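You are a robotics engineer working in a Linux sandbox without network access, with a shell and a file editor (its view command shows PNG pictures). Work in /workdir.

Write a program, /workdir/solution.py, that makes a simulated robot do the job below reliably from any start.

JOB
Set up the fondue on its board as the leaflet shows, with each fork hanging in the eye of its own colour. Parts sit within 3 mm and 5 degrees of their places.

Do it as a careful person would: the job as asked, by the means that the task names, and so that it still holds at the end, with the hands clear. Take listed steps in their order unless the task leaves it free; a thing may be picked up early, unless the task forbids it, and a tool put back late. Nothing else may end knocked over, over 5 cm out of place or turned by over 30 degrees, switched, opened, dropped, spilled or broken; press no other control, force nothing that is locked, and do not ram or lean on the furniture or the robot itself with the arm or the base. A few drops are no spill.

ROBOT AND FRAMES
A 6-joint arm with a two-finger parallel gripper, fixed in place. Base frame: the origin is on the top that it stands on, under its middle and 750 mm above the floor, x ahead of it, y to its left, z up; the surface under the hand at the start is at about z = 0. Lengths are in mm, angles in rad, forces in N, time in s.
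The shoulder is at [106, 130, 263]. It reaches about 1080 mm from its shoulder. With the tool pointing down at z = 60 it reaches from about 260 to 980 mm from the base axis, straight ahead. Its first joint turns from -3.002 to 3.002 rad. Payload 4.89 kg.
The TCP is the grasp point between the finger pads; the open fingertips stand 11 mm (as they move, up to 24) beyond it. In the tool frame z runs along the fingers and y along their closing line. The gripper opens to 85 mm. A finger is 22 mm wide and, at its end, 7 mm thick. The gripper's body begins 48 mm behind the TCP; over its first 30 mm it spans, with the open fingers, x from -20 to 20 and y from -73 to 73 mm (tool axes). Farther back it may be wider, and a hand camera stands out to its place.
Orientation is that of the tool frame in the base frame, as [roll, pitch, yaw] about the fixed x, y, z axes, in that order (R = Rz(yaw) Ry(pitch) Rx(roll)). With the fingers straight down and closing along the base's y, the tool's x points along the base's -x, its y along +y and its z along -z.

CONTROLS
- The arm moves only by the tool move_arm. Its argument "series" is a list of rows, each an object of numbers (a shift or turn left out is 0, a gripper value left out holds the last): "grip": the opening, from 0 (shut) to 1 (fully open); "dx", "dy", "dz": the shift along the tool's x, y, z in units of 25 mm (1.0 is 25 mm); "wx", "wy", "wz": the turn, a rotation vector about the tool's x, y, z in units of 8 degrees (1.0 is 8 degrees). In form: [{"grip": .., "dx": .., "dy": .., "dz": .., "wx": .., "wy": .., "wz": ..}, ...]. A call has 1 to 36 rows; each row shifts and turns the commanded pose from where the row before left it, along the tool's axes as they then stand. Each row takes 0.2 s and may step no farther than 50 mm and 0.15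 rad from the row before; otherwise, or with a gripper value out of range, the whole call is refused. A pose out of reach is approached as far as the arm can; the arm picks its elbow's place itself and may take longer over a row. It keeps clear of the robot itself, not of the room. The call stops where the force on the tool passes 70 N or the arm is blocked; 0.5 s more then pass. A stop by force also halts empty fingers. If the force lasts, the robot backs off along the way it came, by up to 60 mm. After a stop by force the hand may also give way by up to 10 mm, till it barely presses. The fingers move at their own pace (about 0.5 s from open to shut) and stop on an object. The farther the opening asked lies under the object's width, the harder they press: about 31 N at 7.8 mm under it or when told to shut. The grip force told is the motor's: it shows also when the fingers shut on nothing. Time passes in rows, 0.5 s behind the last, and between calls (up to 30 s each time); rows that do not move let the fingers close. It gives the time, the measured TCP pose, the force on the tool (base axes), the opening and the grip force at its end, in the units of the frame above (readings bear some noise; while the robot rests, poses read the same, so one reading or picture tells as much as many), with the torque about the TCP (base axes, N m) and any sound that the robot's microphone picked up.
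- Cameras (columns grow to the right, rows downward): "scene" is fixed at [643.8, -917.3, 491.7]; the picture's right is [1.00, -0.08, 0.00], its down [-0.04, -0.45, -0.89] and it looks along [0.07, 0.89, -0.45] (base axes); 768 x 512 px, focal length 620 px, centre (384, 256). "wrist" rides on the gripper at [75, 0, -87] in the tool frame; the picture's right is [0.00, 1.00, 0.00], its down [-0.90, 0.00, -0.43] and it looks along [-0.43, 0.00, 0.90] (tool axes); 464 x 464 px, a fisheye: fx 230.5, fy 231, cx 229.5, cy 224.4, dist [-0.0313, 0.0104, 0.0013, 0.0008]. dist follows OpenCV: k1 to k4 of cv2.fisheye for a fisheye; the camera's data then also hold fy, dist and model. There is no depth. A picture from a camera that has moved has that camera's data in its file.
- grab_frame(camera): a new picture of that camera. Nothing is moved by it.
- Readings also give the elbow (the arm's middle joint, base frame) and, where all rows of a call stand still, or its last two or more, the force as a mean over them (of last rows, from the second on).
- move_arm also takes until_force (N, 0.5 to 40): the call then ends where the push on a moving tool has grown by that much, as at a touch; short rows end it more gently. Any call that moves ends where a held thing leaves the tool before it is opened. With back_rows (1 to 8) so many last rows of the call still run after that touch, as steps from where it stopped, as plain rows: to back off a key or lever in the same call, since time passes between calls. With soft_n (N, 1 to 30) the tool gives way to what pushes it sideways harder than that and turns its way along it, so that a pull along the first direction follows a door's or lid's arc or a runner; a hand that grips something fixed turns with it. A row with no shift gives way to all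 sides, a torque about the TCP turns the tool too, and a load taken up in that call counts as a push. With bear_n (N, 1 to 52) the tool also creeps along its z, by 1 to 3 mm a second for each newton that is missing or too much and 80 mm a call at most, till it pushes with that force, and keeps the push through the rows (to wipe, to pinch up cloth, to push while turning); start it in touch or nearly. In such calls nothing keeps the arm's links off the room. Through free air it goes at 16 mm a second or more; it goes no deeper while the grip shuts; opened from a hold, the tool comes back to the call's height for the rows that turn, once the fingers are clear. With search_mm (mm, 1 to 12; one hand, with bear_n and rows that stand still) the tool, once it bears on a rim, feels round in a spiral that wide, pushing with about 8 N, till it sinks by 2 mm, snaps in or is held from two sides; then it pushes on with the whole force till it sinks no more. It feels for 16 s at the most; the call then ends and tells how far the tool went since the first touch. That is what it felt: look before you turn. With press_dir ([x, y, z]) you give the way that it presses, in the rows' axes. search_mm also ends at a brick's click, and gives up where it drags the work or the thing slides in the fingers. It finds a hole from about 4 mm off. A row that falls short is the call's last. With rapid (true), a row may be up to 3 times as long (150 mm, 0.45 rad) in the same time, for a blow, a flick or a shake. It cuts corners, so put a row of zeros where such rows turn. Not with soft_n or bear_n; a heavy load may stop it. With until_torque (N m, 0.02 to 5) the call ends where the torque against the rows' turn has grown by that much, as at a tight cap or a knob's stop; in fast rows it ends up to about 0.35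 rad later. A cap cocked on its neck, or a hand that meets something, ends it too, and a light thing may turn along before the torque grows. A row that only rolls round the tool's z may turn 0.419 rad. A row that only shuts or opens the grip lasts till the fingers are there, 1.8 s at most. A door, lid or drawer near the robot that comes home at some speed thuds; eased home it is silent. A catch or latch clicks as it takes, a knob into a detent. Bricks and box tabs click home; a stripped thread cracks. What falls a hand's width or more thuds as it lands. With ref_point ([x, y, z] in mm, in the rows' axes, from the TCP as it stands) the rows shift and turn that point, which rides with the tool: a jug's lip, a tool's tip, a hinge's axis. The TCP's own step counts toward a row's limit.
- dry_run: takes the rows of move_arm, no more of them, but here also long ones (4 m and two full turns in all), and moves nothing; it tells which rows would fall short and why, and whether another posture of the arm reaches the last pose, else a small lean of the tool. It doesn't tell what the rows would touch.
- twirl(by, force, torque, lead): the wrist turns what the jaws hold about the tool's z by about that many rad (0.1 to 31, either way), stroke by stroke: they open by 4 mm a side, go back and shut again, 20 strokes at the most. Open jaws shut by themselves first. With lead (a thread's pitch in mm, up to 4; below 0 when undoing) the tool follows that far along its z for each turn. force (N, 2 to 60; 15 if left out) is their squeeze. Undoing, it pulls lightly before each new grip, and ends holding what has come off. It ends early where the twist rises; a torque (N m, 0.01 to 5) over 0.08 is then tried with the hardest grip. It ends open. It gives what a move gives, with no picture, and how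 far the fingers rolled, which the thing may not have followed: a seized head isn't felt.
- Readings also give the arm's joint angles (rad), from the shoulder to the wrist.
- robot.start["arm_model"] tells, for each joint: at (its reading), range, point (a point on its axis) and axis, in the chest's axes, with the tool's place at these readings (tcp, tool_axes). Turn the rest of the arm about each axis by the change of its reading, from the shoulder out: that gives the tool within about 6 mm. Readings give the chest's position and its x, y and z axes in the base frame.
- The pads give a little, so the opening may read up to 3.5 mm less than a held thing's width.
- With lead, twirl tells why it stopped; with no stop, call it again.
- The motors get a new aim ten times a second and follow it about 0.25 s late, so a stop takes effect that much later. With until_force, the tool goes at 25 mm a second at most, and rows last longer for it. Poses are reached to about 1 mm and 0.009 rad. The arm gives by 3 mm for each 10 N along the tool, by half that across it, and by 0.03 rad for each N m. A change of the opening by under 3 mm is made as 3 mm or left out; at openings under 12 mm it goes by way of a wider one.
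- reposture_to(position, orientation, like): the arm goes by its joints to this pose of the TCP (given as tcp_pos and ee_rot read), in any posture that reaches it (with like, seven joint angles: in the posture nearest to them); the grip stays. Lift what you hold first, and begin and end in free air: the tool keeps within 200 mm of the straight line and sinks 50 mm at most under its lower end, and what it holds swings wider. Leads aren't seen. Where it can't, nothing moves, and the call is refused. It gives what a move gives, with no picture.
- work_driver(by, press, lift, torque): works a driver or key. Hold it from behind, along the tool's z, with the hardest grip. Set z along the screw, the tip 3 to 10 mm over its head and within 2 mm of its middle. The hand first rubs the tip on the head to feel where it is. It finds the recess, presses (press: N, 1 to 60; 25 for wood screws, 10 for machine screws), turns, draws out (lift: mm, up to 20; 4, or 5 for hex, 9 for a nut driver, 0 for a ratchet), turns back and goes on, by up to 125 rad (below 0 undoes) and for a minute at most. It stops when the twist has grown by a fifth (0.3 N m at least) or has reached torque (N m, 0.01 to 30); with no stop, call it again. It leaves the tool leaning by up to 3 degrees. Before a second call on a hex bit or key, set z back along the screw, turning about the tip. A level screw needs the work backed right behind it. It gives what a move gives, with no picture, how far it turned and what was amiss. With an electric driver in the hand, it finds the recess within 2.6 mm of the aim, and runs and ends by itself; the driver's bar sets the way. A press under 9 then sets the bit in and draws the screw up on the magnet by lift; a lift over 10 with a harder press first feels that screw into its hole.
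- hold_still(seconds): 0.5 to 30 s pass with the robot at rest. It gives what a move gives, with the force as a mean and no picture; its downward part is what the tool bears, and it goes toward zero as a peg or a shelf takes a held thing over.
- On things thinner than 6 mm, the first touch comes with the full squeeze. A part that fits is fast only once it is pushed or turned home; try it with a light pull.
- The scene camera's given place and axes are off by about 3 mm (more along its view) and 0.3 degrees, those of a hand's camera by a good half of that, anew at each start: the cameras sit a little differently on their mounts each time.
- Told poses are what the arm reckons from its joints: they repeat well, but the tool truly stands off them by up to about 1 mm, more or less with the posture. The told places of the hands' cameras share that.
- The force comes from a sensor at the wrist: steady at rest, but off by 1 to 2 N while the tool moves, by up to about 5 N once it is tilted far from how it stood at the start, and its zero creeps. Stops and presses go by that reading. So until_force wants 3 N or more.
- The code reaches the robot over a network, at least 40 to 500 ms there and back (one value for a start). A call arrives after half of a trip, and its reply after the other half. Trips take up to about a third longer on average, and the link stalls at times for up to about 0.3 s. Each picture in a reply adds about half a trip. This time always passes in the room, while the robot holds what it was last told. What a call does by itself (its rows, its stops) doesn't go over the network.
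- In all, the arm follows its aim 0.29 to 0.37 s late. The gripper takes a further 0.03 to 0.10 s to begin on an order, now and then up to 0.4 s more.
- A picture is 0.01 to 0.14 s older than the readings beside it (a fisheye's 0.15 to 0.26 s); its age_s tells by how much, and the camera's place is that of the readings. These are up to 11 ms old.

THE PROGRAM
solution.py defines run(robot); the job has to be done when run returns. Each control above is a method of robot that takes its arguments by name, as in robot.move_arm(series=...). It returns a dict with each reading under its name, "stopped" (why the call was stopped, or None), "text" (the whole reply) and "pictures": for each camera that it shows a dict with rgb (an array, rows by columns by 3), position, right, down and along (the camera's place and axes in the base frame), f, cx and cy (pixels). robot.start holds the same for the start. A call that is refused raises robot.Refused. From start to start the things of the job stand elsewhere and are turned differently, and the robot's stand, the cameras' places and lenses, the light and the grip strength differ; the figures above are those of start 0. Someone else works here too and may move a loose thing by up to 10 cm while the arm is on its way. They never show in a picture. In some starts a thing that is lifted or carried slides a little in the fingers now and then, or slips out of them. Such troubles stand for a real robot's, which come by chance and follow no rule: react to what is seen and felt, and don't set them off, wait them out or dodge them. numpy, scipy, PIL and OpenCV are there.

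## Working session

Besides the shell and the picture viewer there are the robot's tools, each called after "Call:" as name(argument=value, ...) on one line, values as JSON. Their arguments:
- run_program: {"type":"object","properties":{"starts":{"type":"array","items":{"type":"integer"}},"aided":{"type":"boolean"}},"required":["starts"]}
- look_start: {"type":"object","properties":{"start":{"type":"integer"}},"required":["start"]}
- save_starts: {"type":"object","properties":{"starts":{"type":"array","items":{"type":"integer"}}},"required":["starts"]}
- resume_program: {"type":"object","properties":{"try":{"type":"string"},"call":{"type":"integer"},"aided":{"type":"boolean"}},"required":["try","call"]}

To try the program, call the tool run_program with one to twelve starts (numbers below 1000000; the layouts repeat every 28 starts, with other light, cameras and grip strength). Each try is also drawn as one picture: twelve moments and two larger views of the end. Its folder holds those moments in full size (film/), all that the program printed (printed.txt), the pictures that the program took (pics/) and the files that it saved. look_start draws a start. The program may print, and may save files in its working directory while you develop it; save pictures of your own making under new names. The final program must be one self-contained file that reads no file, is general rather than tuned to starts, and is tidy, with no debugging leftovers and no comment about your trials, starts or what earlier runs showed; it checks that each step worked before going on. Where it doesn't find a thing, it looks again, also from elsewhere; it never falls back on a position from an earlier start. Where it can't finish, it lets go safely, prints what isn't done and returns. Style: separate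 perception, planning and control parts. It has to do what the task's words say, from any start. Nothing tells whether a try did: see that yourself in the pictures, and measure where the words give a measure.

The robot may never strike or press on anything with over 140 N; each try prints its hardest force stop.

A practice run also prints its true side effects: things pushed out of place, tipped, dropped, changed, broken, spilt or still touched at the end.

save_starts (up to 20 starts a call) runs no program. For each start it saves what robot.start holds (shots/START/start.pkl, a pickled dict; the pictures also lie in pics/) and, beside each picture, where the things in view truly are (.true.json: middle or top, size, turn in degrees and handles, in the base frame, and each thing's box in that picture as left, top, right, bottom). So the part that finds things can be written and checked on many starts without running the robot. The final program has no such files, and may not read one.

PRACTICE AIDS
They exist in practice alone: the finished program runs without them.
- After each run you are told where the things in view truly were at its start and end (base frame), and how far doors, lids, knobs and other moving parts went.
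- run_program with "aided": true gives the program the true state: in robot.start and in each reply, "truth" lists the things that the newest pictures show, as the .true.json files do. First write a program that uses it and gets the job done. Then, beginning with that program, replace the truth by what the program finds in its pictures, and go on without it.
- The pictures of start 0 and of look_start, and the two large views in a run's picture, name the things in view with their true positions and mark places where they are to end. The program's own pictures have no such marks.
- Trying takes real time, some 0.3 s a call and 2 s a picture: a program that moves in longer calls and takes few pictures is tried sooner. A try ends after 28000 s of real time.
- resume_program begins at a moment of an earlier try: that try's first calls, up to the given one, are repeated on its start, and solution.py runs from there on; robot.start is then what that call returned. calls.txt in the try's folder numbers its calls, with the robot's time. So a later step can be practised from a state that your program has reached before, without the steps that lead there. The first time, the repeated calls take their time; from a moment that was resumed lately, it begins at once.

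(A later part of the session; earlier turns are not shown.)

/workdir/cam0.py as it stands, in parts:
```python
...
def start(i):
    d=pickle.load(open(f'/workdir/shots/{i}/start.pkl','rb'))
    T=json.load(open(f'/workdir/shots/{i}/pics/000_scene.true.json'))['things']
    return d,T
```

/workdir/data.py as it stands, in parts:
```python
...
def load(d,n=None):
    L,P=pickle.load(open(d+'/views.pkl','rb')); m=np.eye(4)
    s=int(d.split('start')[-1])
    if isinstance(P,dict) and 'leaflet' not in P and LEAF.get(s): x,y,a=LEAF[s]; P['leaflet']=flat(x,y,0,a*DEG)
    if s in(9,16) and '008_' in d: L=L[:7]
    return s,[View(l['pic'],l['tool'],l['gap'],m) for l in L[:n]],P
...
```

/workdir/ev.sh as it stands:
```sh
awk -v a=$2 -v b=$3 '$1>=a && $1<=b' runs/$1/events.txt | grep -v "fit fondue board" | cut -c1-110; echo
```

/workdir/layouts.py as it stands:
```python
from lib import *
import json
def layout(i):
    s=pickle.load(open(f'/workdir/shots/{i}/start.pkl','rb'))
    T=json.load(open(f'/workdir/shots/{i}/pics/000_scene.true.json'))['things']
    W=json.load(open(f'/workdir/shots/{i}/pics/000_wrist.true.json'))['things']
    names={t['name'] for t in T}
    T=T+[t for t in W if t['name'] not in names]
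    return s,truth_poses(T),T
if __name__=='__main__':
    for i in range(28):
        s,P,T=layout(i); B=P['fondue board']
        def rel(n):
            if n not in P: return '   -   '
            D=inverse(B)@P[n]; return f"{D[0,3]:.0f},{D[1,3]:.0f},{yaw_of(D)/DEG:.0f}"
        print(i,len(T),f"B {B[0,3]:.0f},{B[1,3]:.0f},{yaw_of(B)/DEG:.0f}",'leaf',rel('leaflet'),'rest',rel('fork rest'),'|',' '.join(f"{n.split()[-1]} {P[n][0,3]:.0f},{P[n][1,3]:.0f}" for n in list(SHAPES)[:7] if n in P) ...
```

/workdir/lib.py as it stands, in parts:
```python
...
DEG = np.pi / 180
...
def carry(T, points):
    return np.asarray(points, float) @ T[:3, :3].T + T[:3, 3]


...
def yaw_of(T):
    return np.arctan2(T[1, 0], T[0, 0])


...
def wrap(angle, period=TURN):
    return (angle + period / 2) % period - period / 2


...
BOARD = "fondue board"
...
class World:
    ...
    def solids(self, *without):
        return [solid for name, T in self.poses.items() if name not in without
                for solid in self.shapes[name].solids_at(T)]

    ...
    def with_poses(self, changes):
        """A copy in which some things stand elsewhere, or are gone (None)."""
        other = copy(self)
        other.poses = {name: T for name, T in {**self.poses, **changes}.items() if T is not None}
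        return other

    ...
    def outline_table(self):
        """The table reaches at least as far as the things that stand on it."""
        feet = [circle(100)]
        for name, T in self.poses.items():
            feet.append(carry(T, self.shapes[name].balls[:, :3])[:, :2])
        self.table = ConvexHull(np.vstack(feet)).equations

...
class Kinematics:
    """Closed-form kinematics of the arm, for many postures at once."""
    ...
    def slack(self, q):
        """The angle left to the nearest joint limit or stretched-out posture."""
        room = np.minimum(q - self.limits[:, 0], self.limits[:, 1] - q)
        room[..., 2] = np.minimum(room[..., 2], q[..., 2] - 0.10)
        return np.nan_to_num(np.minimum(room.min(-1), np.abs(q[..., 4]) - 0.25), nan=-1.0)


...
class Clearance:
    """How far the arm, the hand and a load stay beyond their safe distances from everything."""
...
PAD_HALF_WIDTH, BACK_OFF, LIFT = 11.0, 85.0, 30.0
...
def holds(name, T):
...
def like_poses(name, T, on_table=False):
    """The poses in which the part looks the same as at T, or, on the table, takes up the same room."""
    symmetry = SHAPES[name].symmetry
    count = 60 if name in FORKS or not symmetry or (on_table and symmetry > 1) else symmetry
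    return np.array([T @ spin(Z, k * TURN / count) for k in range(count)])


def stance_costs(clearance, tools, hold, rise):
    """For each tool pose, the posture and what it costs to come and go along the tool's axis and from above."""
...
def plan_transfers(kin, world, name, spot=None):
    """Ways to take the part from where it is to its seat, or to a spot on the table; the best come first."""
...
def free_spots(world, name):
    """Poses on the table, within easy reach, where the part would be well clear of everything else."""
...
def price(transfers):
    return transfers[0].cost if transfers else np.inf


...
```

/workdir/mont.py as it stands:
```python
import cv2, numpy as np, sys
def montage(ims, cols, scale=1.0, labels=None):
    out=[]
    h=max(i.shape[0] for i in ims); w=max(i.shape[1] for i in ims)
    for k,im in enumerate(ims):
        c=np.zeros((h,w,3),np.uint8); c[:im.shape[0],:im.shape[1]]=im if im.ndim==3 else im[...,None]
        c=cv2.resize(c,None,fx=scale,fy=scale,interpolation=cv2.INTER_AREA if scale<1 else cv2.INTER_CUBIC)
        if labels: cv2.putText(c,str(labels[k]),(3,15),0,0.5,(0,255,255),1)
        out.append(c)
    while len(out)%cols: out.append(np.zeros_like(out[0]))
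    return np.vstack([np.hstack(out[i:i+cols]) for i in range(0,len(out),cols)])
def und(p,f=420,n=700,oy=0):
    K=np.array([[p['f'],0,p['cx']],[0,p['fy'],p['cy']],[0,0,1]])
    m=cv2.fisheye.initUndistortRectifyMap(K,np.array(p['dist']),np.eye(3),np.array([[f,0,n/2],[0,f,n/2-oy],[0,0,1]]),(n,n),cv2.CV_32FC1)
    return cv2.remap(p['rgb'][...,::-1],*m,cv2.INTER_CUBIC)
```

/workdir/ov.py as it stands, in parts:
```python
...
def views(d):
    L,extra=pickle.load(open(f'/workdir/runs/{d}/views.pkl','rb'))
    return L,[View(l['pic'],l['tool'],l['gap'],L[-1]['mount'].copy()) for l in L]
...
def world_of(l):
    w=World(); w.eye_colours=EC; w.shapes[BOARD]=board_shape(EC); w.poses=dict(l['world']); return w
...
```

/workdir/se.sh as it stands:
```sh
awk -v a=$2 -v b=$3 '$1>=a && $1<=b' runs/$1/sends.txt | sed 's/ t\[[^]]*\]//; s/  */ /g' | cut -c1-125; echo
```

Call:
run_program(starts=[74,100,103,107,109,110,111,113], aided=true)

```text
start 74: the program ran to its end; ended at 761 s after 439 calls; force stops 0; side effects: none; picture: runs/022_start74/film.png
truly, at the start (base frame, mm): fondue board middle [569.0, -68.0, 68.0], turned 7.0 degrees; burner cup middle [999.0, -287.0, 12.0], turned -95.0 degrees; fuel tin middle [501.0, -273.0, 20.0], turned -134.0 degrees; flame ring middle [600.0, -255.0, 8.0], turned -168.0 degrees; snuffer middle [678.0, -292.0, 16.0], turned 148.0 degrees; iron stand middle [880.0, -203.0, 43.0], turned 4.0 degrees; fondue pot middle [868.0, -31.0, 36.0], turned 99.0 degrees; pot lid middle [271.0, -43.0, 20.0], turned -8.0 degrees; fondue fork middle [290.0, -268.0, 20.0], turned -92.0 degrees; fondue fork middle [291.0, -232.0, 20.0], turned -92.0 degrees; fondue fork middle [292.0, -196.0, 20.0], turned -92.0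 degrees; fondue fork middle [293.0, -160.0, 20.0], turned -92.0 degrees; fork rest middle [289.0, -214.0, 12.0], turned 178.0 degrees
truly, at the end (base frame, mm): fondue board middle [569.0, -68.0, 68.0], turned 7.0 degrees; burner cup middle [510.0, -76.0, 30.0], turned 16.0 degrees; fuel tin middle [510.0, -76.0, 42.0], turned -110.0 degrees; flame ring middle [510.0, -75.0, 58.0], turned -162.0 degrees; snuffer middle [627.0, -111.0, 34.0], turned 167.0 degrees; iron stand middle [509.0, -76.0, 61.0], turned 7.0 degrees; fondue pot middle [514.0, -105.0, 133.0], turned 8.0 degrees; pot lid middle [509.0, -75.0, 182.0], turned -7.0 degrees; fondue fork middle [684.0, -35.0, 113.0], turned 15.0 degrees; fondue fork middle [693.0, -110.0, 113.0], turned 56.0 degrees; fondue fork middle [679.0, 3.0, 113.0], turned 88.0 degrees; fondue fork middle [688.0, -72.0, 113.0], turned 15.0 degrees; leaflet middle [677.0, 200.0, 133.0], turned -2.0 degrees
The fondue is set up.
21 fuel tin short 8 True

start 100: the program ran to its end; ended at 1031 s after 594 calls; force stops 0; side effects: none; picture: runs/022_start100/film.png
truly, at the start (base frame, mm): fondue board middle [477.0, -426.0, 68.0], turned -2.0 degrees; burner cup middle [950.0, -551.0, 12.0], turned -119.0 degrees; fuel tin middle [318.0, -612.0, 20.0], turned -178.0 degrees; flame ring middle [458.0, -603.0, 8.0], turned 84.0 degrees; snuffer middle [593.0, -635.0, 16.0], turned -81.0 degrees; iron stand middle [769.0, -574.0, 43.0], turned -100.0 degrees; fondue pot middle [801.0, -391.0, 36.0], turned 100.0 degrees; pot lid middle [203.0, -293.0, 20.0], turned -27.0 degrees; fondue fork middle [159.0, -610.0, 20.0], turned -98.0 degrees; fondue fork middle [164.0, -575.0, 20.0],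 turned -98.0 degrees; fondue fork middle [168.0, -539.0, 20.0], turned -98.0 degrees; fondue fork middle [173.0, -503.0, 20.0], turned -98.0 degrees; leaflet middle [635.0, -143.0, 133.0], turned -4.0 degrees
truly, at the end (base frame, mm): fondue board middle [477.0, -426.0, 68.0], turned -2.0 degrees; burner cup middle [416.0, -423.0, 30.0], turned -70.0 degrees; fuel tin middle [417.0, -423.0, 42.0], turned -161.0 degrees; flame ring middle [416.0, -424.0, 58.0], turned 88.0 degrees; snuffer middle [526.0, -477.0, 34.0], turned -47.0 degrees; iron stand middle [416.0, -423.0, 61.0], turned -122.0 degrees; fondue pot middle [415.0, -453.0, 133.0], turned -2.0 degrees; pot lid middle [416.0, -424.0, 182.0], turned 1.0 degrees; fondue fork middle [595.0, -410.0, 113.0], turned 28.0 degrees; fondue fork middle [592.0, -487.0, 113.0], turned -55.0 degrees; fondue fork middle [170.0, -535.0, 20.0], turned -99.0 degrees; fondue fork middle [593.0, -449.0, 113.0], turned 18.0 degrees; fork rest middle [165.0, -554.0, 12.0], turned 171.0 degrees
Traceback (most recent call last):
  File "solution.py", line 2205, in run
    job.assemble()
    ~~~~~~~~~~~~^^
  File "solution.py", line 2192, in assemble
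    self.persist(self.advance)
    ~~~~~~~~~~~~^^^^^^^^^^^^^^
  File "solution.py", line 2124, in persist
    raise Lost(reason)
<run_path>.Lost: there is no hold on the blue fork

Stopped: there is no hold on the blue fork. Not done: blue fork.
72 blue fork: there is no hold on the blue fork | 76 blue fork: it slipped out of the fingers | 80 blue fork: the fingers missed it | 87 blue fork: the fingers missed it | 94 blue fork: the fingers missed it | 99 blue fork: there is no hold on the blue fork | 101 blue fork: there is no hold on the blue fork

start 103: the program ran to its end; ended at 1106 s after 631 calls; force stops 0; side effects: none; picture: runs/022_start103/film.png
truly, at the start (base frame, mm): fondue board middle [486.0, -430.0, 68.0], turned -12.0 degrees; burner cup middle [964.0, -511.0, 12.0], turned 93.0 degrees; fuel tin middle [364.0, -628.0, 20.0], turned 45.0 degrees; flame ring middle [452.0, -628.0, 8.0], turned 103.0 degrees; snuffer middle [568.0, -623.0, 16.0], turned 10.0 degrees; iron stand middle [762.0, -612.0, 43.0], turned 45.0 degrees; fondue pot middle [806.0, -421.0, 36.0], turned 87.0 degrees; pot lid middle [210.0, -339.0, 20.0], turned -19.0 degrees; fondue fork middle [149.0, -615.0, 20.0], turned -80.0 degrees; fondue fork middle [143.0, -580.0, 20.0], turned -80.0 degrees; fondue fork middle [137.0, -544.0, 20.0], turned -80.0 degrees; fondue fork middle [131.0, -509.0, 20.0], turned -80.0 degrees; fork rest middle [138.0, -563.0, 12.0], turned -170.0 degrees
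truly, at the end (base frame, mm): fondue board middle [486.0, -430.0, 68.0], turned -12.0 degrees; burner cup middle [427.0, -418.0, 30.0], turned 129.0 degrees; fuel tin middle [428.0, -418.0, 42.0], turned 39.0 degrees; flame ring middle [427.0, -419.0, 58.0], turned 108.0 degrees; snuffer middle [527.0, -490.0, 34.0], turned 34.0 degrees; iron stand middle [428.0, -418.0, 61.0], turned -11.0 degrees; fondue pot middle [421.0, -448.0, 133.0], turned -11.0 degrees; pot lid middle [428.0, -418.0, 182.0], turned 12.0 degrees; fondue fork middle [606.0, -435.0, 113.0], turned -26.0 degrees; fondue fork middle [591.0, -510.0, 113.0], turned 137.0 degrees; fondue fork middle [613.0, -398.0, 113.0], turned 69.0 degrees; fondue fork middle [598.0, -472.0, 113.0], turned 51.0 degrees; leaflet middle [598.0, -143.0, 133.0], turned 1.0 degrees
The fondue is set up.
30 ?fuel tin | 30 fuel tin: it is not where it was | 34 fuel tin: it slipped out of the fingers | 55 iron stand short 14 False | 56 iron stand short 13 False | 57 iron stand short 13 False | 58 iron stand short 12 False | 59 iron stand short 12 False | 60 iron stand short 12 False | 60 iron stand: it does not go into its seat | 69 fondue pot short 7 True | 93 blue fork: no free spot to set it down

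start 107: the program ran to its end; ended at 839 s after 416 calls; force stops 0; side effects: none; picture: runs/022_start107/film.png
truly, at the start (base frame, mm): fondue board middle [670.0, -1.0, 68.0], turned 41.0 degrees; burner cup middle [1064.0, 206.0, 12.0], turned -147.0 degrees; fuel tin middle [535.0, 95.0, 20.0], turned -83.0 degrees; flame ring middle [709.0, -198.0, 8.0], turned -24.0 degrees; snuffer middle [988.0, 267.0, 16.0], turned -61.0 degrees; iron stand middle [936.0, 117.0, 43.0], turned 46.0 degrees; fondue pot middle [861.0, 312.0, 36.0], turned 129.0 degrees; pot lid middle [343.0, -54.0, 20.0], turned -69.0 degrees; fondue fork middle [502.0, -286.0, 20.0], turned -75.0 degrees; fondue fork middle [493.0, -251.0, 20.0], turned -75.0 degrees; fondue fork middle [484.0, -216.0, 20.0], turned -75.0 degrees; fondue fork middle [475.0, -181.0, 20.0], turned -75.0 degrees; leaflet middle [507.0, 329.0, 133.0], turned 51.0 degrees; fork rest middle [486.0, -234.0, 12.0], turned -165.0 degrees
truly, at the end (base frame, mm): fondue board middle [670.0, -1.0, 68.0], turned 41.0 degrees; burner cup middle [625.0, -40.0, 30.0], turned 113.0 degrees; fuel tin middle [626.0, -40.0, 42.0], turned -96.0 degrees; flame ring middle [625.0, -40.0, 58.0], turned -13.0 degrees; snuffer middle [741.0, -3.0, 34.0], turned -67.0 degrees; iron stand middle [624.0, -40.0, 61.0], turned 41.0 degrees; fondue pot middle [645.0, -62.0, 133.0], turned 42.0 degrees; pot lid middle [625.0, -40.0, 182.0], turned -70.0 degrees; fondue fork middle [745.0, 92.0, 113.0], turned 84.0 degrees; fondue fork middle [796.0, 35.0, 113.0], turned 17.0 degrees; fondue fork middle [720.0, 120.0, 113.0], turned 103.0 degrees; fondue fork middle [770.0, 63.0, 113.0], turned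 64.0 degrees; leaflet middle [503.0, 331.0, 133.0], turned 51.0 degrees
The fondue is set up.
38 snuffer short 6 False

start 109: the program ran to its end; ended at 604 s after 379 calls; force stops 0; side effects: none; picture: runs/022_start109/film.png
truly, at the start (base frame, mm): fondue board middle [658.0, 11.0, 68.0], turned -135.0 degrees; burner cup middle [1076.0, 234.0, 12.0], turned 0.0 degrees; fuel tin middle [686.0, -219.0, 20.0], turned -137.0 degrees; flame ring middle [764.0, -100.0, 8.0], turned -100.0 degrees; snuffer middle [870.0, -25.0, 16.0], turned 56.0 degrees; iron stand middle [959.0, 117.0, 43.0], turned 30.0 degrees; fondue pot middle [850.0, 263.0, 36.0], turned 130.0 degrees; pot lid middle [372.0, -98.0, 20.0], turned 18.0 degrees; fondue fork middle [543.0, -269.0, 20.0], turned -42.0 degrees; fondue fork middle [516.0, -245.0, 20.0], turned -42.0 degrees; fondue fork middle [489.0, -221.0, 20.0], turned -42.0 degrees; fondue fork middle [463.0, -197.0, 20.0], turned -42.0 degrees; leaflet middle [477.0, 303.0, 133.0], turned 35.0 degrees; fork rest middle [501.0, -234.0, 12.0], turned -132.0 degrees
truly, at the end (base frame, mm): fondue board middle [658.0, 11.0, 68.0], turned -135.0 degrees; burner cup middle [700.0, 53.0, 30.0], turned 53.0 degrees; fuel tin middle [701.0, 53.0, 42.0], turned -116.0 degrees; flame ring middle [702.0, 53.0, 58.0], turned -91.0 degrees; snuffer middle [586.0, 8.0, 34.0], turned -6.0 degrees; iron stand middle [701.0, 54.0, 61.0], turned -15.0 degrees; fondue pot middle [679.0, 75.0, 133.0], turned -135.0 degrees; pot lid middle [701.0, 53.0, 182.0], turned 51.0 degrees; fondue fork middle [589.0, -87.0, 113.0], turned 154.0 degrees; fondue fork middle [535.0, -33.0, 113.0], turned 8.0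 degrees; fondue fork middle [616.0, -114.0, 113.0], turned -61.0 degrees; fondue fork middle [562.0, -60.0, 113.0], turned 147.0 degrees; leaflet middle [477.0, 303.0, 133.0], turned 35.0 degrees; fork rest middle [501.0, -234.0, 12.0], turned -132.0 degrees
The fondue is set up.

start 110: the program ran to its end; ended at 734 s after 395 calls; force stops 0; side effects: none; picture: runs/022_start110/film.png
truly, at the start (base frame, mm): fondue board middle [654.0, 32.0, 68.0], turned 45.0 degrees; burner cup middle [1082.0, 213.0, 12.0], turned 59.0 degrees; fuel tin middle [805.0, -7.0, 20.0], turned -35.0 degrees; flame ring middle [701.0, -141.0, 8.0], turned -112.0 degrees; snuffer middle [879.0, 19.0, 16.0], turned 98.0 degrees; iron stand middle [965.0, 112.0, 43.0], turned -150.0 degrees; fondue pot middle [882.0, 307.0, 36.0], turned -30.0 degrees; pot lid middle [364.0, -22.0, 20.0], turned -45.0 degrees; fondue fork middle [514.0, -313.0, 20.0], turned -38.0 degrees; fondue fork middle [485.0, -291.0, 20.0], turned -38.0 degrees; fondue fork middle [457.0, -269.0, 20.0], turned -38.0 degrees; fondue fork middle [428.0, -247.0, 20.0], turned -38.0 degrees; fork rest middle [470.0, -282.0, 12.0], turned -128.0 degrees
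truly, at the end (base frame, mm): fondue board middle [654.0, 32.0, 68.0], turned 45.0 degrees; burner cup middle [612.0, -10.0, 30.0], turned 129.0 degrees; fuel tin middle [612.0, -10.0, 42.0], turned -15.0 degrees; flame ring middle [612.0, -10.0, 58.0], turned -102.0 degrees; snuffer middle [727.0, 34.0, 34.0], turned 113.0 degrees; iron stand middle [612.0, -10.0, 61.0], turned 165.0 degrees; fondue pot middle [634.0, -32.0, 133.0], turned 44.0 degrees; pot lid middle [612.0, -10.0, 182.0], turned -31.0 degrees; fondue fork middle [724.0, 129.0, 113.0], turned 94.0 degrees; fondue fork middle [778.0, 75.0, 113.0], turned 21.0 degrees; fondue fork middle [697.0, 156.0, 113.0], turned 114.0 degrees; fondue fork middle [751.0, 101.0, 113.0], turned 86.0 degrees; leaflet middle [560.0, 306.0, 133.0], turned 40.0 degrees
The fondue is set up.

start 111: the program ran to its end; ended at 635 s after 357 calls; force stops 0; side effects: none; picture: runs/022_start111/film.png
truly, at the start (base frame, mm): fondue board middle [681.0, 42.0, 68.0], turned 40.0 degrees; burner cup middle [1083.0, 241.0, 12.0], turned -121.0 degrees; fuel tin middle [684.0, -194.0, 20.0], turned 126.0 degrees; flame ring middle [775.0, -111.0, 8.0], turned -81.0 degrees; snuffer middle [859.0, -3.0, 16.0], turned 97.0 degrees; iron stand middle [957.0, 135.0, 43.0], turned 169.0 degrees; fondue pot middle [856.0, 311.0, 36.0], turned 141.0 degrees; pot lid middle [442.0, -94.0, 20.0], turned 60.0 degrees; fondue fork middle [581.0, -309.0, 20.0], turned -45.0 degrees; fondue fork middle [555.0, -283.0, 20.0], turned -45.0 degrees; fondue fork middle [530.0, -258.0, 20.0], turned -45.0 degrees; fondue fork middle [504.0, -232.0, 20.0], turned -45.0 degrees; fork rest middle [541.0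, -272.0, 12.0], turned -135.0 degrees
truly, at the end (base frame, mm): fondue board middle [681.0, 42.0, 68.0], turned 40.0 degrees; burner cup middle [635.0, 3.0, 30.0], turned 134.0 degrees; fuel tin middle [636.0, 3.0, 42.0], turned 142.0 degrees; flame ring middle [636.0, 2.0, 58.0], turned -77.0 degrees; snuffer middle [754.0, 37.0, 34.0], turned 125.0 degrees; iron stand middle [635.0, 3.0, 61.0], turned 161.0 degrees; fondue pot middle [654.0, -21.0, 133.0], turned 40.0 degrees; pot lid middle [636.0, 3.0, 182.0], turned 82.0 degrees; fondue fork middle [758.0, 133.0, 113.0], turned 89.0 degrees; fondue fork middle [809.0, 75.0, 113.0], turned 16.0 degrees; fondue fork middle [734.0, 161.0, 113.0], turned 101.0 degrees; fondue fork middle [784.0, 103.0, 113.0], turned 83.0 degrees; leaflet middle [589.0, 364.0, 133.0], turned 40.0 degrees
The fondue is set up.

start 113: the program ran to its end; ended at 756 s after 438 calls; force stops 0; side effects: none; picture: runs/022_start113/film.png
truly, at the start (base frame, mm): fondue board middle [609.0, -158.0, 68.0], turned 180.0 degrees; burner cup middle [1057.0, -242.0, 12.0], turned -158.0 degrees; fuel tin middle [478.0, -321.0, 20.0], turned 165.0 degrees; flame ring middle [577.0, -311.0, 8.0], turned -17.0 degrees; snuffer middle [731.0, -304.0, 16.0], turned -33.0 degrees; iron stand middle [869.0, -279.0, 43.0], turned 54.0 degrees; fondue pot middle [944.0, -82.0, 36.0], turned 98.0 degrees; pot lid middle [314.0, -83.0, 20.0], turned 3.0 degrees; fondue fork middle [238.0, -329.0, 20.0], turned -78.0 degrees; fondue fork middle [231.0, -294.0, 20.0], turned -78.0 degrees; fondue fork middle [223.0, -259.0, 20.0], turned -78.0 degrees; fondue fork middle [216.0, -223.0, 20.0], turned -78.0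 degrees; fork rest middle [225.0, -277.0, 12.0], turned -168.0 degrees
truly, at the end (base frame, mm): fondue board middle [609.0, -158.0, 68.0], turned 180.0 degrees; burner cup middle [669.0, -159.0, 30.0], turned -93.0 degrees; fuel tin middle [669.0, -158.0, 42.0], turned -165.0 degrees; flame ring middle [669.0, -159.0, 58.0], turned 12.0 degrees; snuffer middle [558.0, -108.0, 34.0], turned -70.0 degrees; iron stand middle [669.0, -159.0, 61.0], turned 60.0 degrees; fondue pot middle [668.0, -129.0, 133.0], turned 180.0 degrees; pot lid middle [668.0, -159.0, 182.0], turned 3.0 degrees; fondue fork middle [491.0, -176.0, 113.0], turned 126.0 degrees; fondue fork middle [491.0, -101.0, 113.0], turned -6.0 degrees; fondue fork middle [491.0, -214.0, 113.0], turned 107.0 degrees; fondue fork middle [491.0, -138.0, 113.0], turned 109.0 degrees; leaflet middle [677.0, 176.0, 133.0], turned -7.0 degrees
The fondue is set up.
```

```bash
cd /workdir; sh ev.sh 022_start100 58 110 | cut -c1-150; echo; sh ev.sh 022_start103 50 68 | cut -c1-130;  sh ev.sh 022_start103 88 110 | cut -c1-130
```

```text
58 581s approach  yellow fork cost 0.6 lean 25 w 14 spot [ 300. -250.]
59 582s measure yellow fork 0.89/86 err -0.5,-0.1,0.0 tilt 90
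60 586s measure yellow fork 0.84/158 err -0.4,-0.3,0.1 tilt 90
60 606s lower yellow fork -0.1 err -0.4,-0.3,0.1 tilt 90
61 610s measure yellow fork 0.77/100 err 0.5,-0.7,0.0 tilt 90
61 617s approach  yellow fork cost 1.4 lean 35 w 14 seat
62 618s measure yellow fork 0.81/110 err 0.1,-1.1,0.0 tilt 90
63 622s measure yellow fork 0.78/220 err 0.1,-1.1,0.1 tilt 90
64 643s board_is_there fondue board True 0.86/270 err 1.2,-1.1,0.7 tilt 0
64 658s lower yellow fork 0.2 err 0.1,-0.6,-0.1 tilt 1
64 658s is_home yellow fork True err 0.1,-0.6,-0.1 tilt 1
65 669s approach  green fork cost 1.3 lean 35 w 14 spot [ 300. -150.]
66 670s measure green fork 0.64/104 err 1.9,-0.5,0.0 tilt 90
67 674s measure green fork 0.57/188 err 0.3,-1.1,0.1 tilt 90
67 694s lower green fork 0.3 err 0.3,-1.1,0.1 tilt 90
68 698s measure green fork 0.58/104 err 0.3,1.6,0.0 tilt 90
68 706s approach  green fork cost 1.2 lean 45 w 14 seat
69 707s measure green fork 0.63/110 err 0.4,-1.5,0.0 tilt 90
70 711s measure green fork 0.70/220 err 0.5,-1.1,0.1 tilt 90
71 728s board_is_there fondue board True 0.89/576 err 1.2,-1.1,0.7 tilt 0
71 744s lower green fork -0.4 err 0.7,-0.4,1.1 tilt 0
71 744s is_home green fork True err 0.7,-0.4,1.1 tilt 0
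72 748s TROUBLE blue fork: there is no hold on the blue fork doubts {'blue fork'}
72 754s recover  
74 763s search blue fork True err 0.4,-2.6,-4.9 tilt 90
74 777s approach  blue fork cost 6.5 lean 38 w 14 seat
75 778s measure blue fork 0.70/107 err 0.8,1.4,-4.9 tilt 90
76 782s measure blue fork 0.61/214 err 0.6,1.5,-4.9 tilt 90
76 789s STOP stopped in row 3: the held thing left the tool; the commanded pose is now the measured one at [ 1
76 789s TROUBLE blue fork: it slipped out of the fingers doubts {'blue fork'}
76 795s recover blue fork  err 0.2,1.6,-21.1 tilt 90
78 808s search blue fork True err 1.2,-2.8,-4.9 tilt 90
78 822s approach  blue fork cost 6.4 lean 38 w 14 seat
79 823s measure blue fork 0.70/107 err 1.8,1.3,-4.9 tilt 90
80 827s measure blue fork 0.62/214 err 1.5,1.5,-4.9 tilt 90
80 834s TROUBLE blue fork: the fingers missed it doubts {'blue fork'}
80 840s recover  
82 854s search blue fork True err -0.7,-2.1,-4.9 tilt 90
85 874s board_is_there fondue board True 0.81/394 err 1.2,-1.1,0.7 tilt 0
85 874s board_is_there fondue board True 0.85/634 err 1.2,-1.1,0.7 tilt 0
85 874s board_is_there fondue board True 0.74/708 err 1.2,-1.1,0.7 tilt 0
85 874s fit_in_seat burner cup 0.00/0 err 0.1,-0.2,0.2 tilt 0
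85 874s fit_in_seat fuel tin 0.00/0 err 1.1,-0.2,0.2 tilt 0
85 874s fit_in_seat flame ring 0.00/0 err 0.1,-1.2,0.2 tilt 0
85 874s fit_in_seat iron stand 0.38/67 err 1.1,0.3,0.2 tilt 0
85 874s fit_in_seat iron stand 0.38/67 err 1.1,0.3,0.2 tilt 0
85 874s inspect  
85 887s approach  blue fork cost 6.4 lean 38 w 14 seat
86 888s measure blue fork 0.73/107 err -1.5,1.6,-4.9 tilt 90
87 892s measure blue fork 0.65/214 err 1.0,1.4,-4.9 tilt 90
87 897s TROUBLE blue fork: the fingers missed it doubts {'blue fork'}
87 903s recover  
89 918s search blue fork True err 0.8,-2.7,-4.9 tilt 90
92 937s board_is_there fondue board True 0.82/393 err 1.2,-1.1,0.7 tilt 0
92 937s board_is_there fondue board True 0.84/642 err 1.2,-1.1,0.7 tilt 0
92 937s board_is_there fondue board True 0.74/712 err 1.2,-1.1,0.7 tilt 0
92 937s fit_in_seat burner cup 0.00/0 err 0.1,-0.2,0.2 tilt 0
92 937s fit_in_seat fuel tin 0.00/0 err 1.1,-0.2,0.2 tilt 0
92 937s fit_in_seat flame ring 0.00/0 err 0.1,-1.2,0.2 tilt 0
92 937s fit_in_seat iron stand 0.43/66 err 0.2,-1.0,0.2 tilt 0
92 937s fit_in_seat iron stand 0.43/66 err 0.2,-1.0,0.2 tilt 0
92 937s inspect  
92 951s approach  blue fork cost 6.4 lean 38 w 14 seat
93 952s measure blue fork 0.75/107 err 1.2,1.0,-4.9 tilt 90
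94 956s measure blue fork 0.65/214 err 0.7,1.2,-4.9 tilt 90
94 962s TROUBLE blue fork: the fingers missed it doubts {'blue fork'}
94 968s recover  
96 982s search blue fork True err 0.9,-0.2,1.6 tilt 90
99 1002s board_is_there fondue board True 0.83/395 err 1.2,-1.1,0.7 tilt 0
99 1002s board_is_there fondue board True 0.84/634 err 1.2,-1.1,0.7 tilt 0
99 1002s board_is_there fondue board True 0.76/709 err 1.2,-1.1,0.7 tilt 0
99 1002s fit_in_seat burner cup 0.00/0 err 0.1,-0.2,0.2 tilt 0
99 1002s fit_in_seat fuel tin 0.00/0 err 1.1,-0.2,0.2 tilt 0
99 1002s fit_in_seat flame ring 0.00/0 err 0.1,-1.2,0.2 tilt 0
99 1002s fit_in_seat iron stand 0.43/66 err 1.1,0.4,0.2 tilt 0
99 1002s fit_in_seat iron stand 0.43/66 err 1.1,0.4,0.2 tilt 0
99 1002s inspect  
99 1002s TROUBLE blue fork: there is no hold on the blue fork doubts {'blue fork'}
99 1009s recover  
101 1018s search blue fork True err 0.7,-0.1,2.1 tilt 90
101 1018s TROUBLE blue fork: there is no hold on the blue fork doubts {'blue fork'}


50 456s board_is_there fondue board True 0.88/416 err -0.3,0.0,0.3 tilt 0
50 466s lower snuffer -0.3 err -0.4,-0.6,-0.1 tilt 0
50 466s is_home snuffer True err -0.4,-0.6,-0.1 tilt 0
51 475s approach  iron stand cost 0.3 lean 0 w 19.4 seat
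52 476s measure iron stand 0.84/176 err -0.0,-0.5,0.4 tilt 0
53 480s measure iron stand 0.79/330 err -0.1,-0.5,0.6 tilt 0
54 500s board_is_there fondue board True 0.84/224 err -0.3,0.0,0.3 tilt 0
54 514s lower iron stand 13.8 err 1.3,0.2,-4.3 tilt 1
55 515s is_home iron stand False err 1.2,0.8,-3.9 tilt 1
55 524s lower iron stand 12.8 err 1.2,0.8,-3.9 tilt 1
56 525s is_home iron stand False err 1.5,0.1,-3.9 tilt 1
56 538s lower iron stand 12.5 err 1.5,0.1,-3.9 tilt 1
57 539s is_home iron stand False err 0.9,-0.0,-3.7 tilt 0
57 550s lower iron stand 12.4 err 0.9,-0.0,-3.7 tilt 0
58 552s is_home iron stand False err 0.5,-0.6,-3.6 tilt 0
58 564s lower iron stand 12.2 err 0.5,-0.6,-3.6 tilt 0
59 565s is_home iron stand False err 0.7,-0.4,-3.4 tilt 0
59 574s lower iron stand 12.3 err 0.7,-0.4,-3.4 tilt 0
60 575s is_home iron stand False err 0.3,-0.1,-3.5 tilt 0
60 577s TROUBLE iron stand: it does not go into its seat doubts {'iron stand'}
60 590s lower iron stand 3.6 err 0.3,-0.1,-3.5 tilt 0
61 595s measure iron stand 0.94/175 err -0.3,0.4,0.2 tilt 0
61 595s recover iron stand  err -0.3,0.4,0.2 tilt 0
61 597s approach  iron stand cost 0.4 lean 0 w 19.4 seat
62 599s measure iron stand 0.94/175 err -0.3,0.6,0.4 tilt 0
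63 603s measure iron stand 0.91/330 err -0.3,0.7,0.6 tilt 0
64 617s board_is_there fondue board True 0.81/226 err -0.3,0.0,0.3 tilt 0
64 633s lower iron stand -0.7 err 0.1,0.2,0.6 tilt 0
64 633s is_home iron stand True err 0.1,0.2,0.6 tilt 0
65 644s approach  fondue pot cost 1.1 lean 0 w 6 seat
66 645s measure fondue pot 0.91/139 err -0.3,-0.3,0.4 tilt 0
67 650s measure fondue pot 0.92/280 err -0.5,-0.4,0.7 tilt 0
68 666s board_is_there fondue board True 0.74/94 err -0.3,0.0,0.3 tilt 0
68 676s lower fondue pot 6.8 err -0.1,0.8,-8.2 tilt 1

88 898s measure green fork 0.73/96 err -1.1,1.0,0.1 tilt 90
89 902s measure green fork 0.62/192 err -1.0,0.5,0.1 tilt 90
90 920s board_is_there fondue board True 0.77/727 err -0.3,0.0,0.3 tilt 0
90 936s lower green fork -0.1 err 0.4,0.6,0.5 tilt 0
90 936s is_home green fork True err 0.4,0.6,0.5 tilt 0
91 941s fit_in_seat green fork 0.52/93 err 0.7,2.1,-0.1 tilt 0
91 955s approach  blue fork cost 1.6 lean 45 w 14 spot [ 375. -575.]
92 956s measure blue fork 0.66/88 err 3.4,1.0,0.1 tilt 90
93 961s measure blue fork 0.62/158 err 1.6,0.6,0.1 tilt 90
93 969s no route
93 969s TROUBLE blue fork: no free spot to set it down doubts {'blue fork'}
93 985s lower blue fork -0.1 err 1.6,0.6,0.1 tilt 90
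94 990s measure blue fork 0.56/102 err 3.5,0.5,0.0 tilt 90
94 990s recover blue fork  err 3.5,0.5,0.0 tilt 90
94 994s approach  blue fork cost 0.5 lean 45 w 14 spot [ 275. -325.]
95 995s measure blue fork 0.56/100 err 3.4,0.3,0.0 tilt 90
96 1000s measure blue fork 0.52/182 err 2.6,0.3,0.0 tilt 90
96 1024s lower blue fork 0.1 err 2.6,0.3,0.0 tilt 90
97 1029s measure blue fork 0.61/100 err -0.7,-4.4,0.0 tilt 90
97 1039s approach  blue fork cost 6.0 lean 25 w 14 seat
98 1040s measure blue fork 0.66/110 err -0.2,0.0,0.0 tilt 90
99 1045s measure blue fork 0.61/220 err -0.3,0.2,0.1 tilt 90
100 1065s board_is_there fondue board True 0.78/326 err -0.3,0.0,0.3 tilt 0
100 1081s lower blue fork -0.7 err -0.3,-0.2,0.0 tilt 0
100 1081s is_home blue fork True err -0.3,-0.2,0.0 tilt 0
104 1105s board_is_there fondue board True 0.84/467 err -0.3,0.0,0.3 tilt 0
104 1105s board_is_there fondue board True 0.86/760 err -0.3,0.0,0.3 tilt 0
104 1105s board_is_there fondue board True 0.74/669 err -0.3,0.0,0.3 tilt 0
104 1105s fit_in_seat burner cup 0.00/0 err -0.5,-0.1,-0.2 tilt 0
104 1105s fit_in_seat fuel tin 0.00/0 err 0.5,-0.1,-0.2 tilt 0
104 1105s fit_in_seat flame ring 0.00/0 err -0.5,-1.1,-0.2 tilt 0
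104 1105s fit_in_seat iron stand 0.42/80 err 0.9,0.9,-0.2 tilt 0
104 1105s fit_in_seat iron stand 0.42/80 err 0.9,0.9,-0.2 tilt 0
104 1105s inspect  
```

```bash
cd /workdir; python ov.py 022_start100 130 73:blue 75:blue 76:blue 78:blue 79:blue 80:blue
```

```text
(no output)
```

View /workdir/v/a.png

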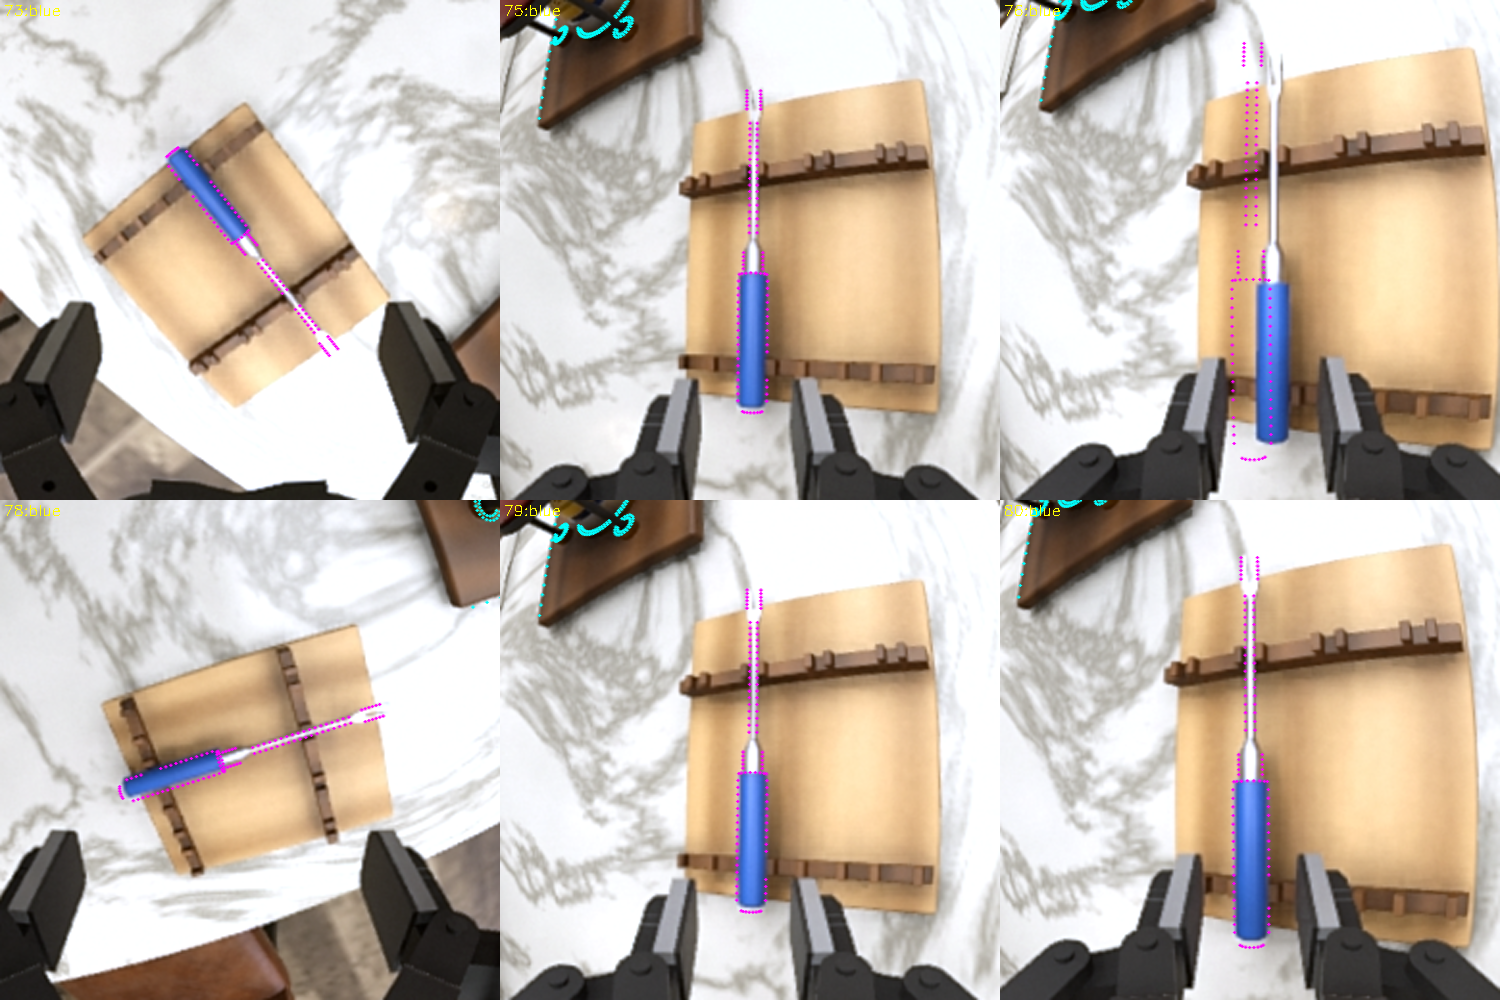

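```bash
cd /workdir; cat t6.py | head -50; cat > t39.py <<'E'
from ov import *
import sys
st=pickle.load(open('shots/0/start.pkl','rb'))
kin=Kinematics(st)
L,_=pickle.load(open('runs/022_start100/views.pkl','rb'))
w=world_of(L[72]); w.seated=L[72]['seated']; w0=world_of(L[30]); w0.poses=dict(L[20]['world']); w0.outline_table(); w.table=w0.table
n='blue fork'; print(w.poses[n]); print(L[72]['world'].keys())
sp=free_spots(w,n); print(len(sp)); 
for s in sp: print(s[:2,3],(np.arctan2(-s[1,2],-s[0,2])/DEG).round(),price(plan_transfers(kin,w,n,s)),price(plan_transfers(kin,w.with_poses({n:s}),n)))
src=like_poses(n,w.poses[n]); c=Clearance(kin,w.solids(),True)
for h in holds(n,w.poses[n]):
    q,cost=stance_costs(c,src@h.entry,h,LIFT); i=np.argmin(np.abs((src@h.tool)[:,2,1])+((src@h.tool)[:,2,2]>0))
    print(h.seats,h.width,round(h.cost,1),cost.min().round(1),q[i],kin.slack(q[i]).round(2),c(q[i:i+1],29).round())
E
python t39.py
```

```text
from layouts import *
import time,sys,os
LEAF={0:(502,327,63),1:(677,176,-7),2:(583,123,-4),6:(701,161,-12),19:(597,-145,1),21:(731,98,6),23:(507,329,51),25:(477,303,35),27:(592,362,40),16:(635,-143,-4),3:(651,122,9),4:(548,366,34),5:(532,48,0),7:(572,342,40),8:(678,112,-2),9:(615,-119,-11)}
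for i in (map(int,sys.argv[1:]) if sys.argv[1:] else range(28)):
    s,P,T=layout(i); w=truth_world(T); kin=Kinematics(s); out=[]; t=time.time()
    if i in LEAF: x,y,a=LEAF[i]; w.poses['leaflet']=flat(x,y,0,a*DEG); w.outline_table()
    if 'leaflet' not in w.poses: continue
    for n in list(PARTS)[:int(os.environ.get("N",11))]:
      for k in range(4):
        pr,c=plan_move(kin,w,n); S=plan_leaflet_shift(kin,w,n,w.poses['leaflet'],pr)
        if S is not None: out.append(f"LEAF{difference(w.poses['leaflet'],S)[[1,5]]*(1,57.3)} {pr:.1f}"); w.poses['leaflet']=S; pr,c=plan_move(kin,w,n); out.append(f'{pr:.1f}')
        lab=lambda n:n.split()[0 if n in FORKS else -1]
        if not c: out.append(f'{lab(n)} NONE'); w.poses[n]=w.seat(n); break
        b=c[0]; tk=b.source@b.hold.entry
        if (b.cost>2.9 or "cup" in n) or b.spot is not None: out.append(f"{lab(b.name)}{'' if b.spot is None else '->%d,%d'%tuple(b.spot[:2,3])} {b.cost:.1f}/{np.arccos(min(1,-tk[2,2]))/DEG:.0f}"+('s' if b.hold.width<4 else '')+('w' if b.hold.width==6 and 'cup' in n else ''))
        w.poses[b.name]=w.seat(n) if b.spot is None else b.spot
        if b.spot is None: w.seated.append(n); break
    print(i,' '.join(out),f'{time.time()-t:.0f}s',flush=True)
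[[  -0.13    0.     -0.99  145.45]
 [  -0.99   -0.      0.13 -536.02]
 [  -0.      1.      0.     19.97]
 [   0.      0.      0.      1.  ]]
dict_keys(['fondue board', 'leaflet', 'pot lid', 'fondue pot', 'iron stand', 'red fork', 'yellow fork', 'green fork', 'blue fork', 'fuel tin', 'flame ring', 'snuffer', 'burner cup', 'fork rest'])
10
[ 150. -375.] -23.0 0.2654697621551453 inf
[ 125. -375.] 18.0 0.42145643593840715 inf
[ 200. -300.] -101.0 0.34179265546023474 inf
[ 150. -300.] -18.0 0.30018573688476613 inf
[ 150. -300.] 27.0 1.6098443589577263 inf
[ 200. -325.] -58.0 0.2944231770644017 inf
[ 225. -300.] 37.0 0.6049137833423821 inf
[ 250. -250.] -90.0 0.339999998872616 inf
[ 250. -225.] 48.0 1.2379007975950571 inf
[ 300. -150.] -72.0 0.33715899091831336 inf
True 14 0.5 inf [-1.91  0.58  2.11  2.59  1.14  1.35] 0.75 [-27.]
True 14 1.4 inf [-1.91  0.57  2.11  2.58  1.14  1.35] 0.75 [-28.]
True 14 0.2 inf [-1.99  0.61  2.11  2.53  0.99  1.23] 0.74 [-39.]
True 14 1.1 inf [-1.99  0.6   2.11  2.51  0.99  1.23] 0.74 [-41.]
True 14 0.1 inf [-2.05  0.65  2.09  2.41  0.84  1.09] 0.59 [-45.]
True 14 1.0 inf [-2.05  0.64  2.09  2.4   0.84  1.09] 0.59 [-47.]
False 14 0 0.1 [-1.57  0.6   2.    2.56  1.83 -1.44] 0.86 [18.]
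False 3.5 0.5 0.1 [-1.49  0.62  1.94  2.5   1.83 -1.35] 0.92 [15.]
False 14 0 0.1 [-1.5   0.64  1.95  2.49  2.   -1.35] 0.91 [17.]
False 3.5 0.5 0.1 [-1.42  0.66  1.88  2.41  1.99 -1.26] 0.98 [13.]
False 14 0 0.1 [-1.43  0.69  1.89  2.4   2.16 -1.24] 0.81 [14.]
False 3.5 0.5 0.4 [-1.35  0.72  1.81  2.29  2.14 -1.15] 0.83 [10.]
False 14 0 0.5 [-1.37  0.75  1.82  2.26  2.3  -1.12] 0.66 [-4.]
False 3.5 0.5 1.8 [-1.3   0.78  1.73  2.14  2.28 -1.03] 0.69 [-5.]
```

```bash
cd /workdir; cat > t40.py <<'E'
from ov import *
L,_=pickle.load(open('runs/022_start103/views.pkl','rb'))
for i in range(52,66):
    l=L[i]; t=[t for t in l['truth'] if t['name']=='iron stand']
    if not t: continue
    t=t[0]; T=l['tool']@l['in_hand'] if l['held'] else l['world']['iron stand']; B=l['world'][BOARD]
    b=[t for t in l['truth'] if t['name']==BOARD]
    print(i,t['centre'],t['yaw'],t['tilt'],carry(T,(0,0,43)),round(wrap(yaw_of(T)/DEG-t['yaw'],120),1),round(wrap(yaw_of(B)/DEG-t['yaw'],120),1),l['gap'],l['force'])
E
python t40.py; sh se.sh 022_start103 53 55;  python ov.py 022_start103 150 54 55 57
```

```text
52 [762.0, -612.0, 43.0] 45.0 0 [ 761.02 -611.32   42.75] 0.1 -56.7 47.2 [0.02 0.61 0.27]
53 [762.0, -612.0, 43.0] 45.0 0 [ 762.03 -611.49   42.6 ] -0.1 -56.7 47.2 [0.04 0.42 0.38]
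54 [428.0, -418.0, 141.0] -6.0 1 [ 426.66 -418.2   145.33] -5.5 -5.7 19.1 [ 0.29  0.34 -2.5 ]
55 [428.0, -417.0, 71.0] -7.0 1 [ 426.78 -417.77   74.94] -4.9 -4.7 19.1 [ 0.05  0.67 -2.07]
56 [427.0, -416.0, 70.0] -6.0 1 [ 425.47 -416.05   73.94] -5.5 -5.7 19.1 [-0.06  0.25 -1.65]
57 [431.0, -420.0, 70.0] -6.0 0 [ 430.14 -419.99   73.7 ] -5.5 -5.7 19.1 [ 0.11  0.46 -2.42]
58 [427.0, -421.0, 70.0] -6.0 0 [ 426.53 -420.38   73.6 ] -5.6 -5.7 19.1 [-0.66  0.41 -1.61]
59 [430.0, -416.0, 70.0] -7.0 0 [ 429.26 -415.56   73.42] -5.0 -4.7 19.1 [ 0.02  0.61 -2.52]
60 [424.0, -414.0, 70.0] -7.0 0 [ 423.65 -413.9    73.46] -5.0 -4.7 19.1 [-0.04  0.28 -1.98]
61 [275.0, -200.0, 43.0] -67.0 0 [ 275. -200.   43.] -5.0 55.3 37.0 [ 0.03  0.17 -0.06]
62 [275.0, -200.0, 43.0] -67.0 0 [ 275.35 -200.38   42.78] -0.2 55.3 47.5 [-0.05  0.18  0.17]
63 [275.0, -200.0, 43.0] -67.0 0 [ 275.34 -200.58   42.63] -0.2 55.3 47.5 [0.36 0.24 0.31]
64 [427.0, -417.0, 147.0] -11.0 0 [ 426.94 -417.23  146.4 ] -0.6 -0.7 19.5 [ 0.06  0.47 -2.54]
65 [428.0, -418.0, 61.0] -11.0 0 [ 427.51 -417.9    61.18] -0.7 -0.7 36.0 [ 0.36  0.63 -0.3 ]
53 484.1 n10 p[ 748.8 -559.3 89. ] off[ 0.4 -0.3 -0.6] 0.2 f[0.4 0.3 0.3] gap 47.2 0.0 
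53 485.9 n3 p[ 748.7 -559.3 89.2] off[-0.1 0. 0.2] 0.1 f[-0.2 1. 1. ] gap 19.5 24.3 
53 487.7 n5 p[ 749.1 -559.6 119.6] off[ 0.4 -0.3 0.4] 0.2 f[ 0.3 0.4 -3.1] gap 19.5 25.2 
53 498.3 n18 p[ 463.1 -377.5 191.8] off[-0.7 0. -1.1] 0.4 f[ 0.2 0.8 -2.5] gap 19.1 24.7 
54 501.1 n2 p[ 464.3 -378.1 191.8] off[ 0.5 -0.6 -0.3] 0.2 f[-0.2 0.1 -2.4] gap 19.1 24.8 
54 506.7 n24 p[ 465. -378.1 125. ] off[ 1.2 -0.6 0.1] 0.4 f[ 0.3 0.2 -2.5] gap 19.1 24.6 
54 507.9 n2 p[ 463.8 -377.3 125. ] off[-0. 0.2 0.1] 0.4 f[-0.1 0.5 -2.2] gap 19.1 24.3 
54 509.1 n2 p[ 463.8 -377.3 125. ] off[-0. 0.2 0.1] 0.3 f[ 0. 0.3 -1.9] gap 19.1 25.1 
54 510.3 n2 p[ 463.2 -377.4 125.2] off[-0.6 0.1 0.3] 0.5 f[ 0.3 0.2 -2.3] gap 19.1 24.5 
54 512.3 n19 p[ 463.4 -377.8 121.7] off[-0.4 -0.3 21.8] 0.5 f[ 0.1 0.6 -1.8] gap 19.1 24.9 stopped in row 6: the force on the
55 516.7 n4 p[ 463.6 -377.4 133.7] off[-0.2 0.1 -0. ] 0.3 f[-0.2 0.5 -2.9] gap 19.1 24.8 
55 517.9 n2 p[ 462.2 -375.7 133.6] off[ 0.4 0. -0.3] 0.2 f[ 0.2 0.3 -2.8] gap 19.1 24.8 
55 519.7 n5 p[ 461.5 -375.8 125.4] off[-0.3 -0.1 0.5] 0.4 f[ 0. 0.6 -2.2] gap 19.1 25.1 
55 520.9 n2 p[ 461.6 -375.8 124.6] off[-0.2 -0.1 -0.3] 0.3 f[-0.1 0.2 -2.6] gap 19.1 24.7 
55 522.9 n18 p[ 461.7 -375.6 120.8] off[-0.1 0.1 20.9] 0.2 f[-0.1 0.5 -1.3] gap 19.1 24.3 stopped in row 7: the force on the 
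```

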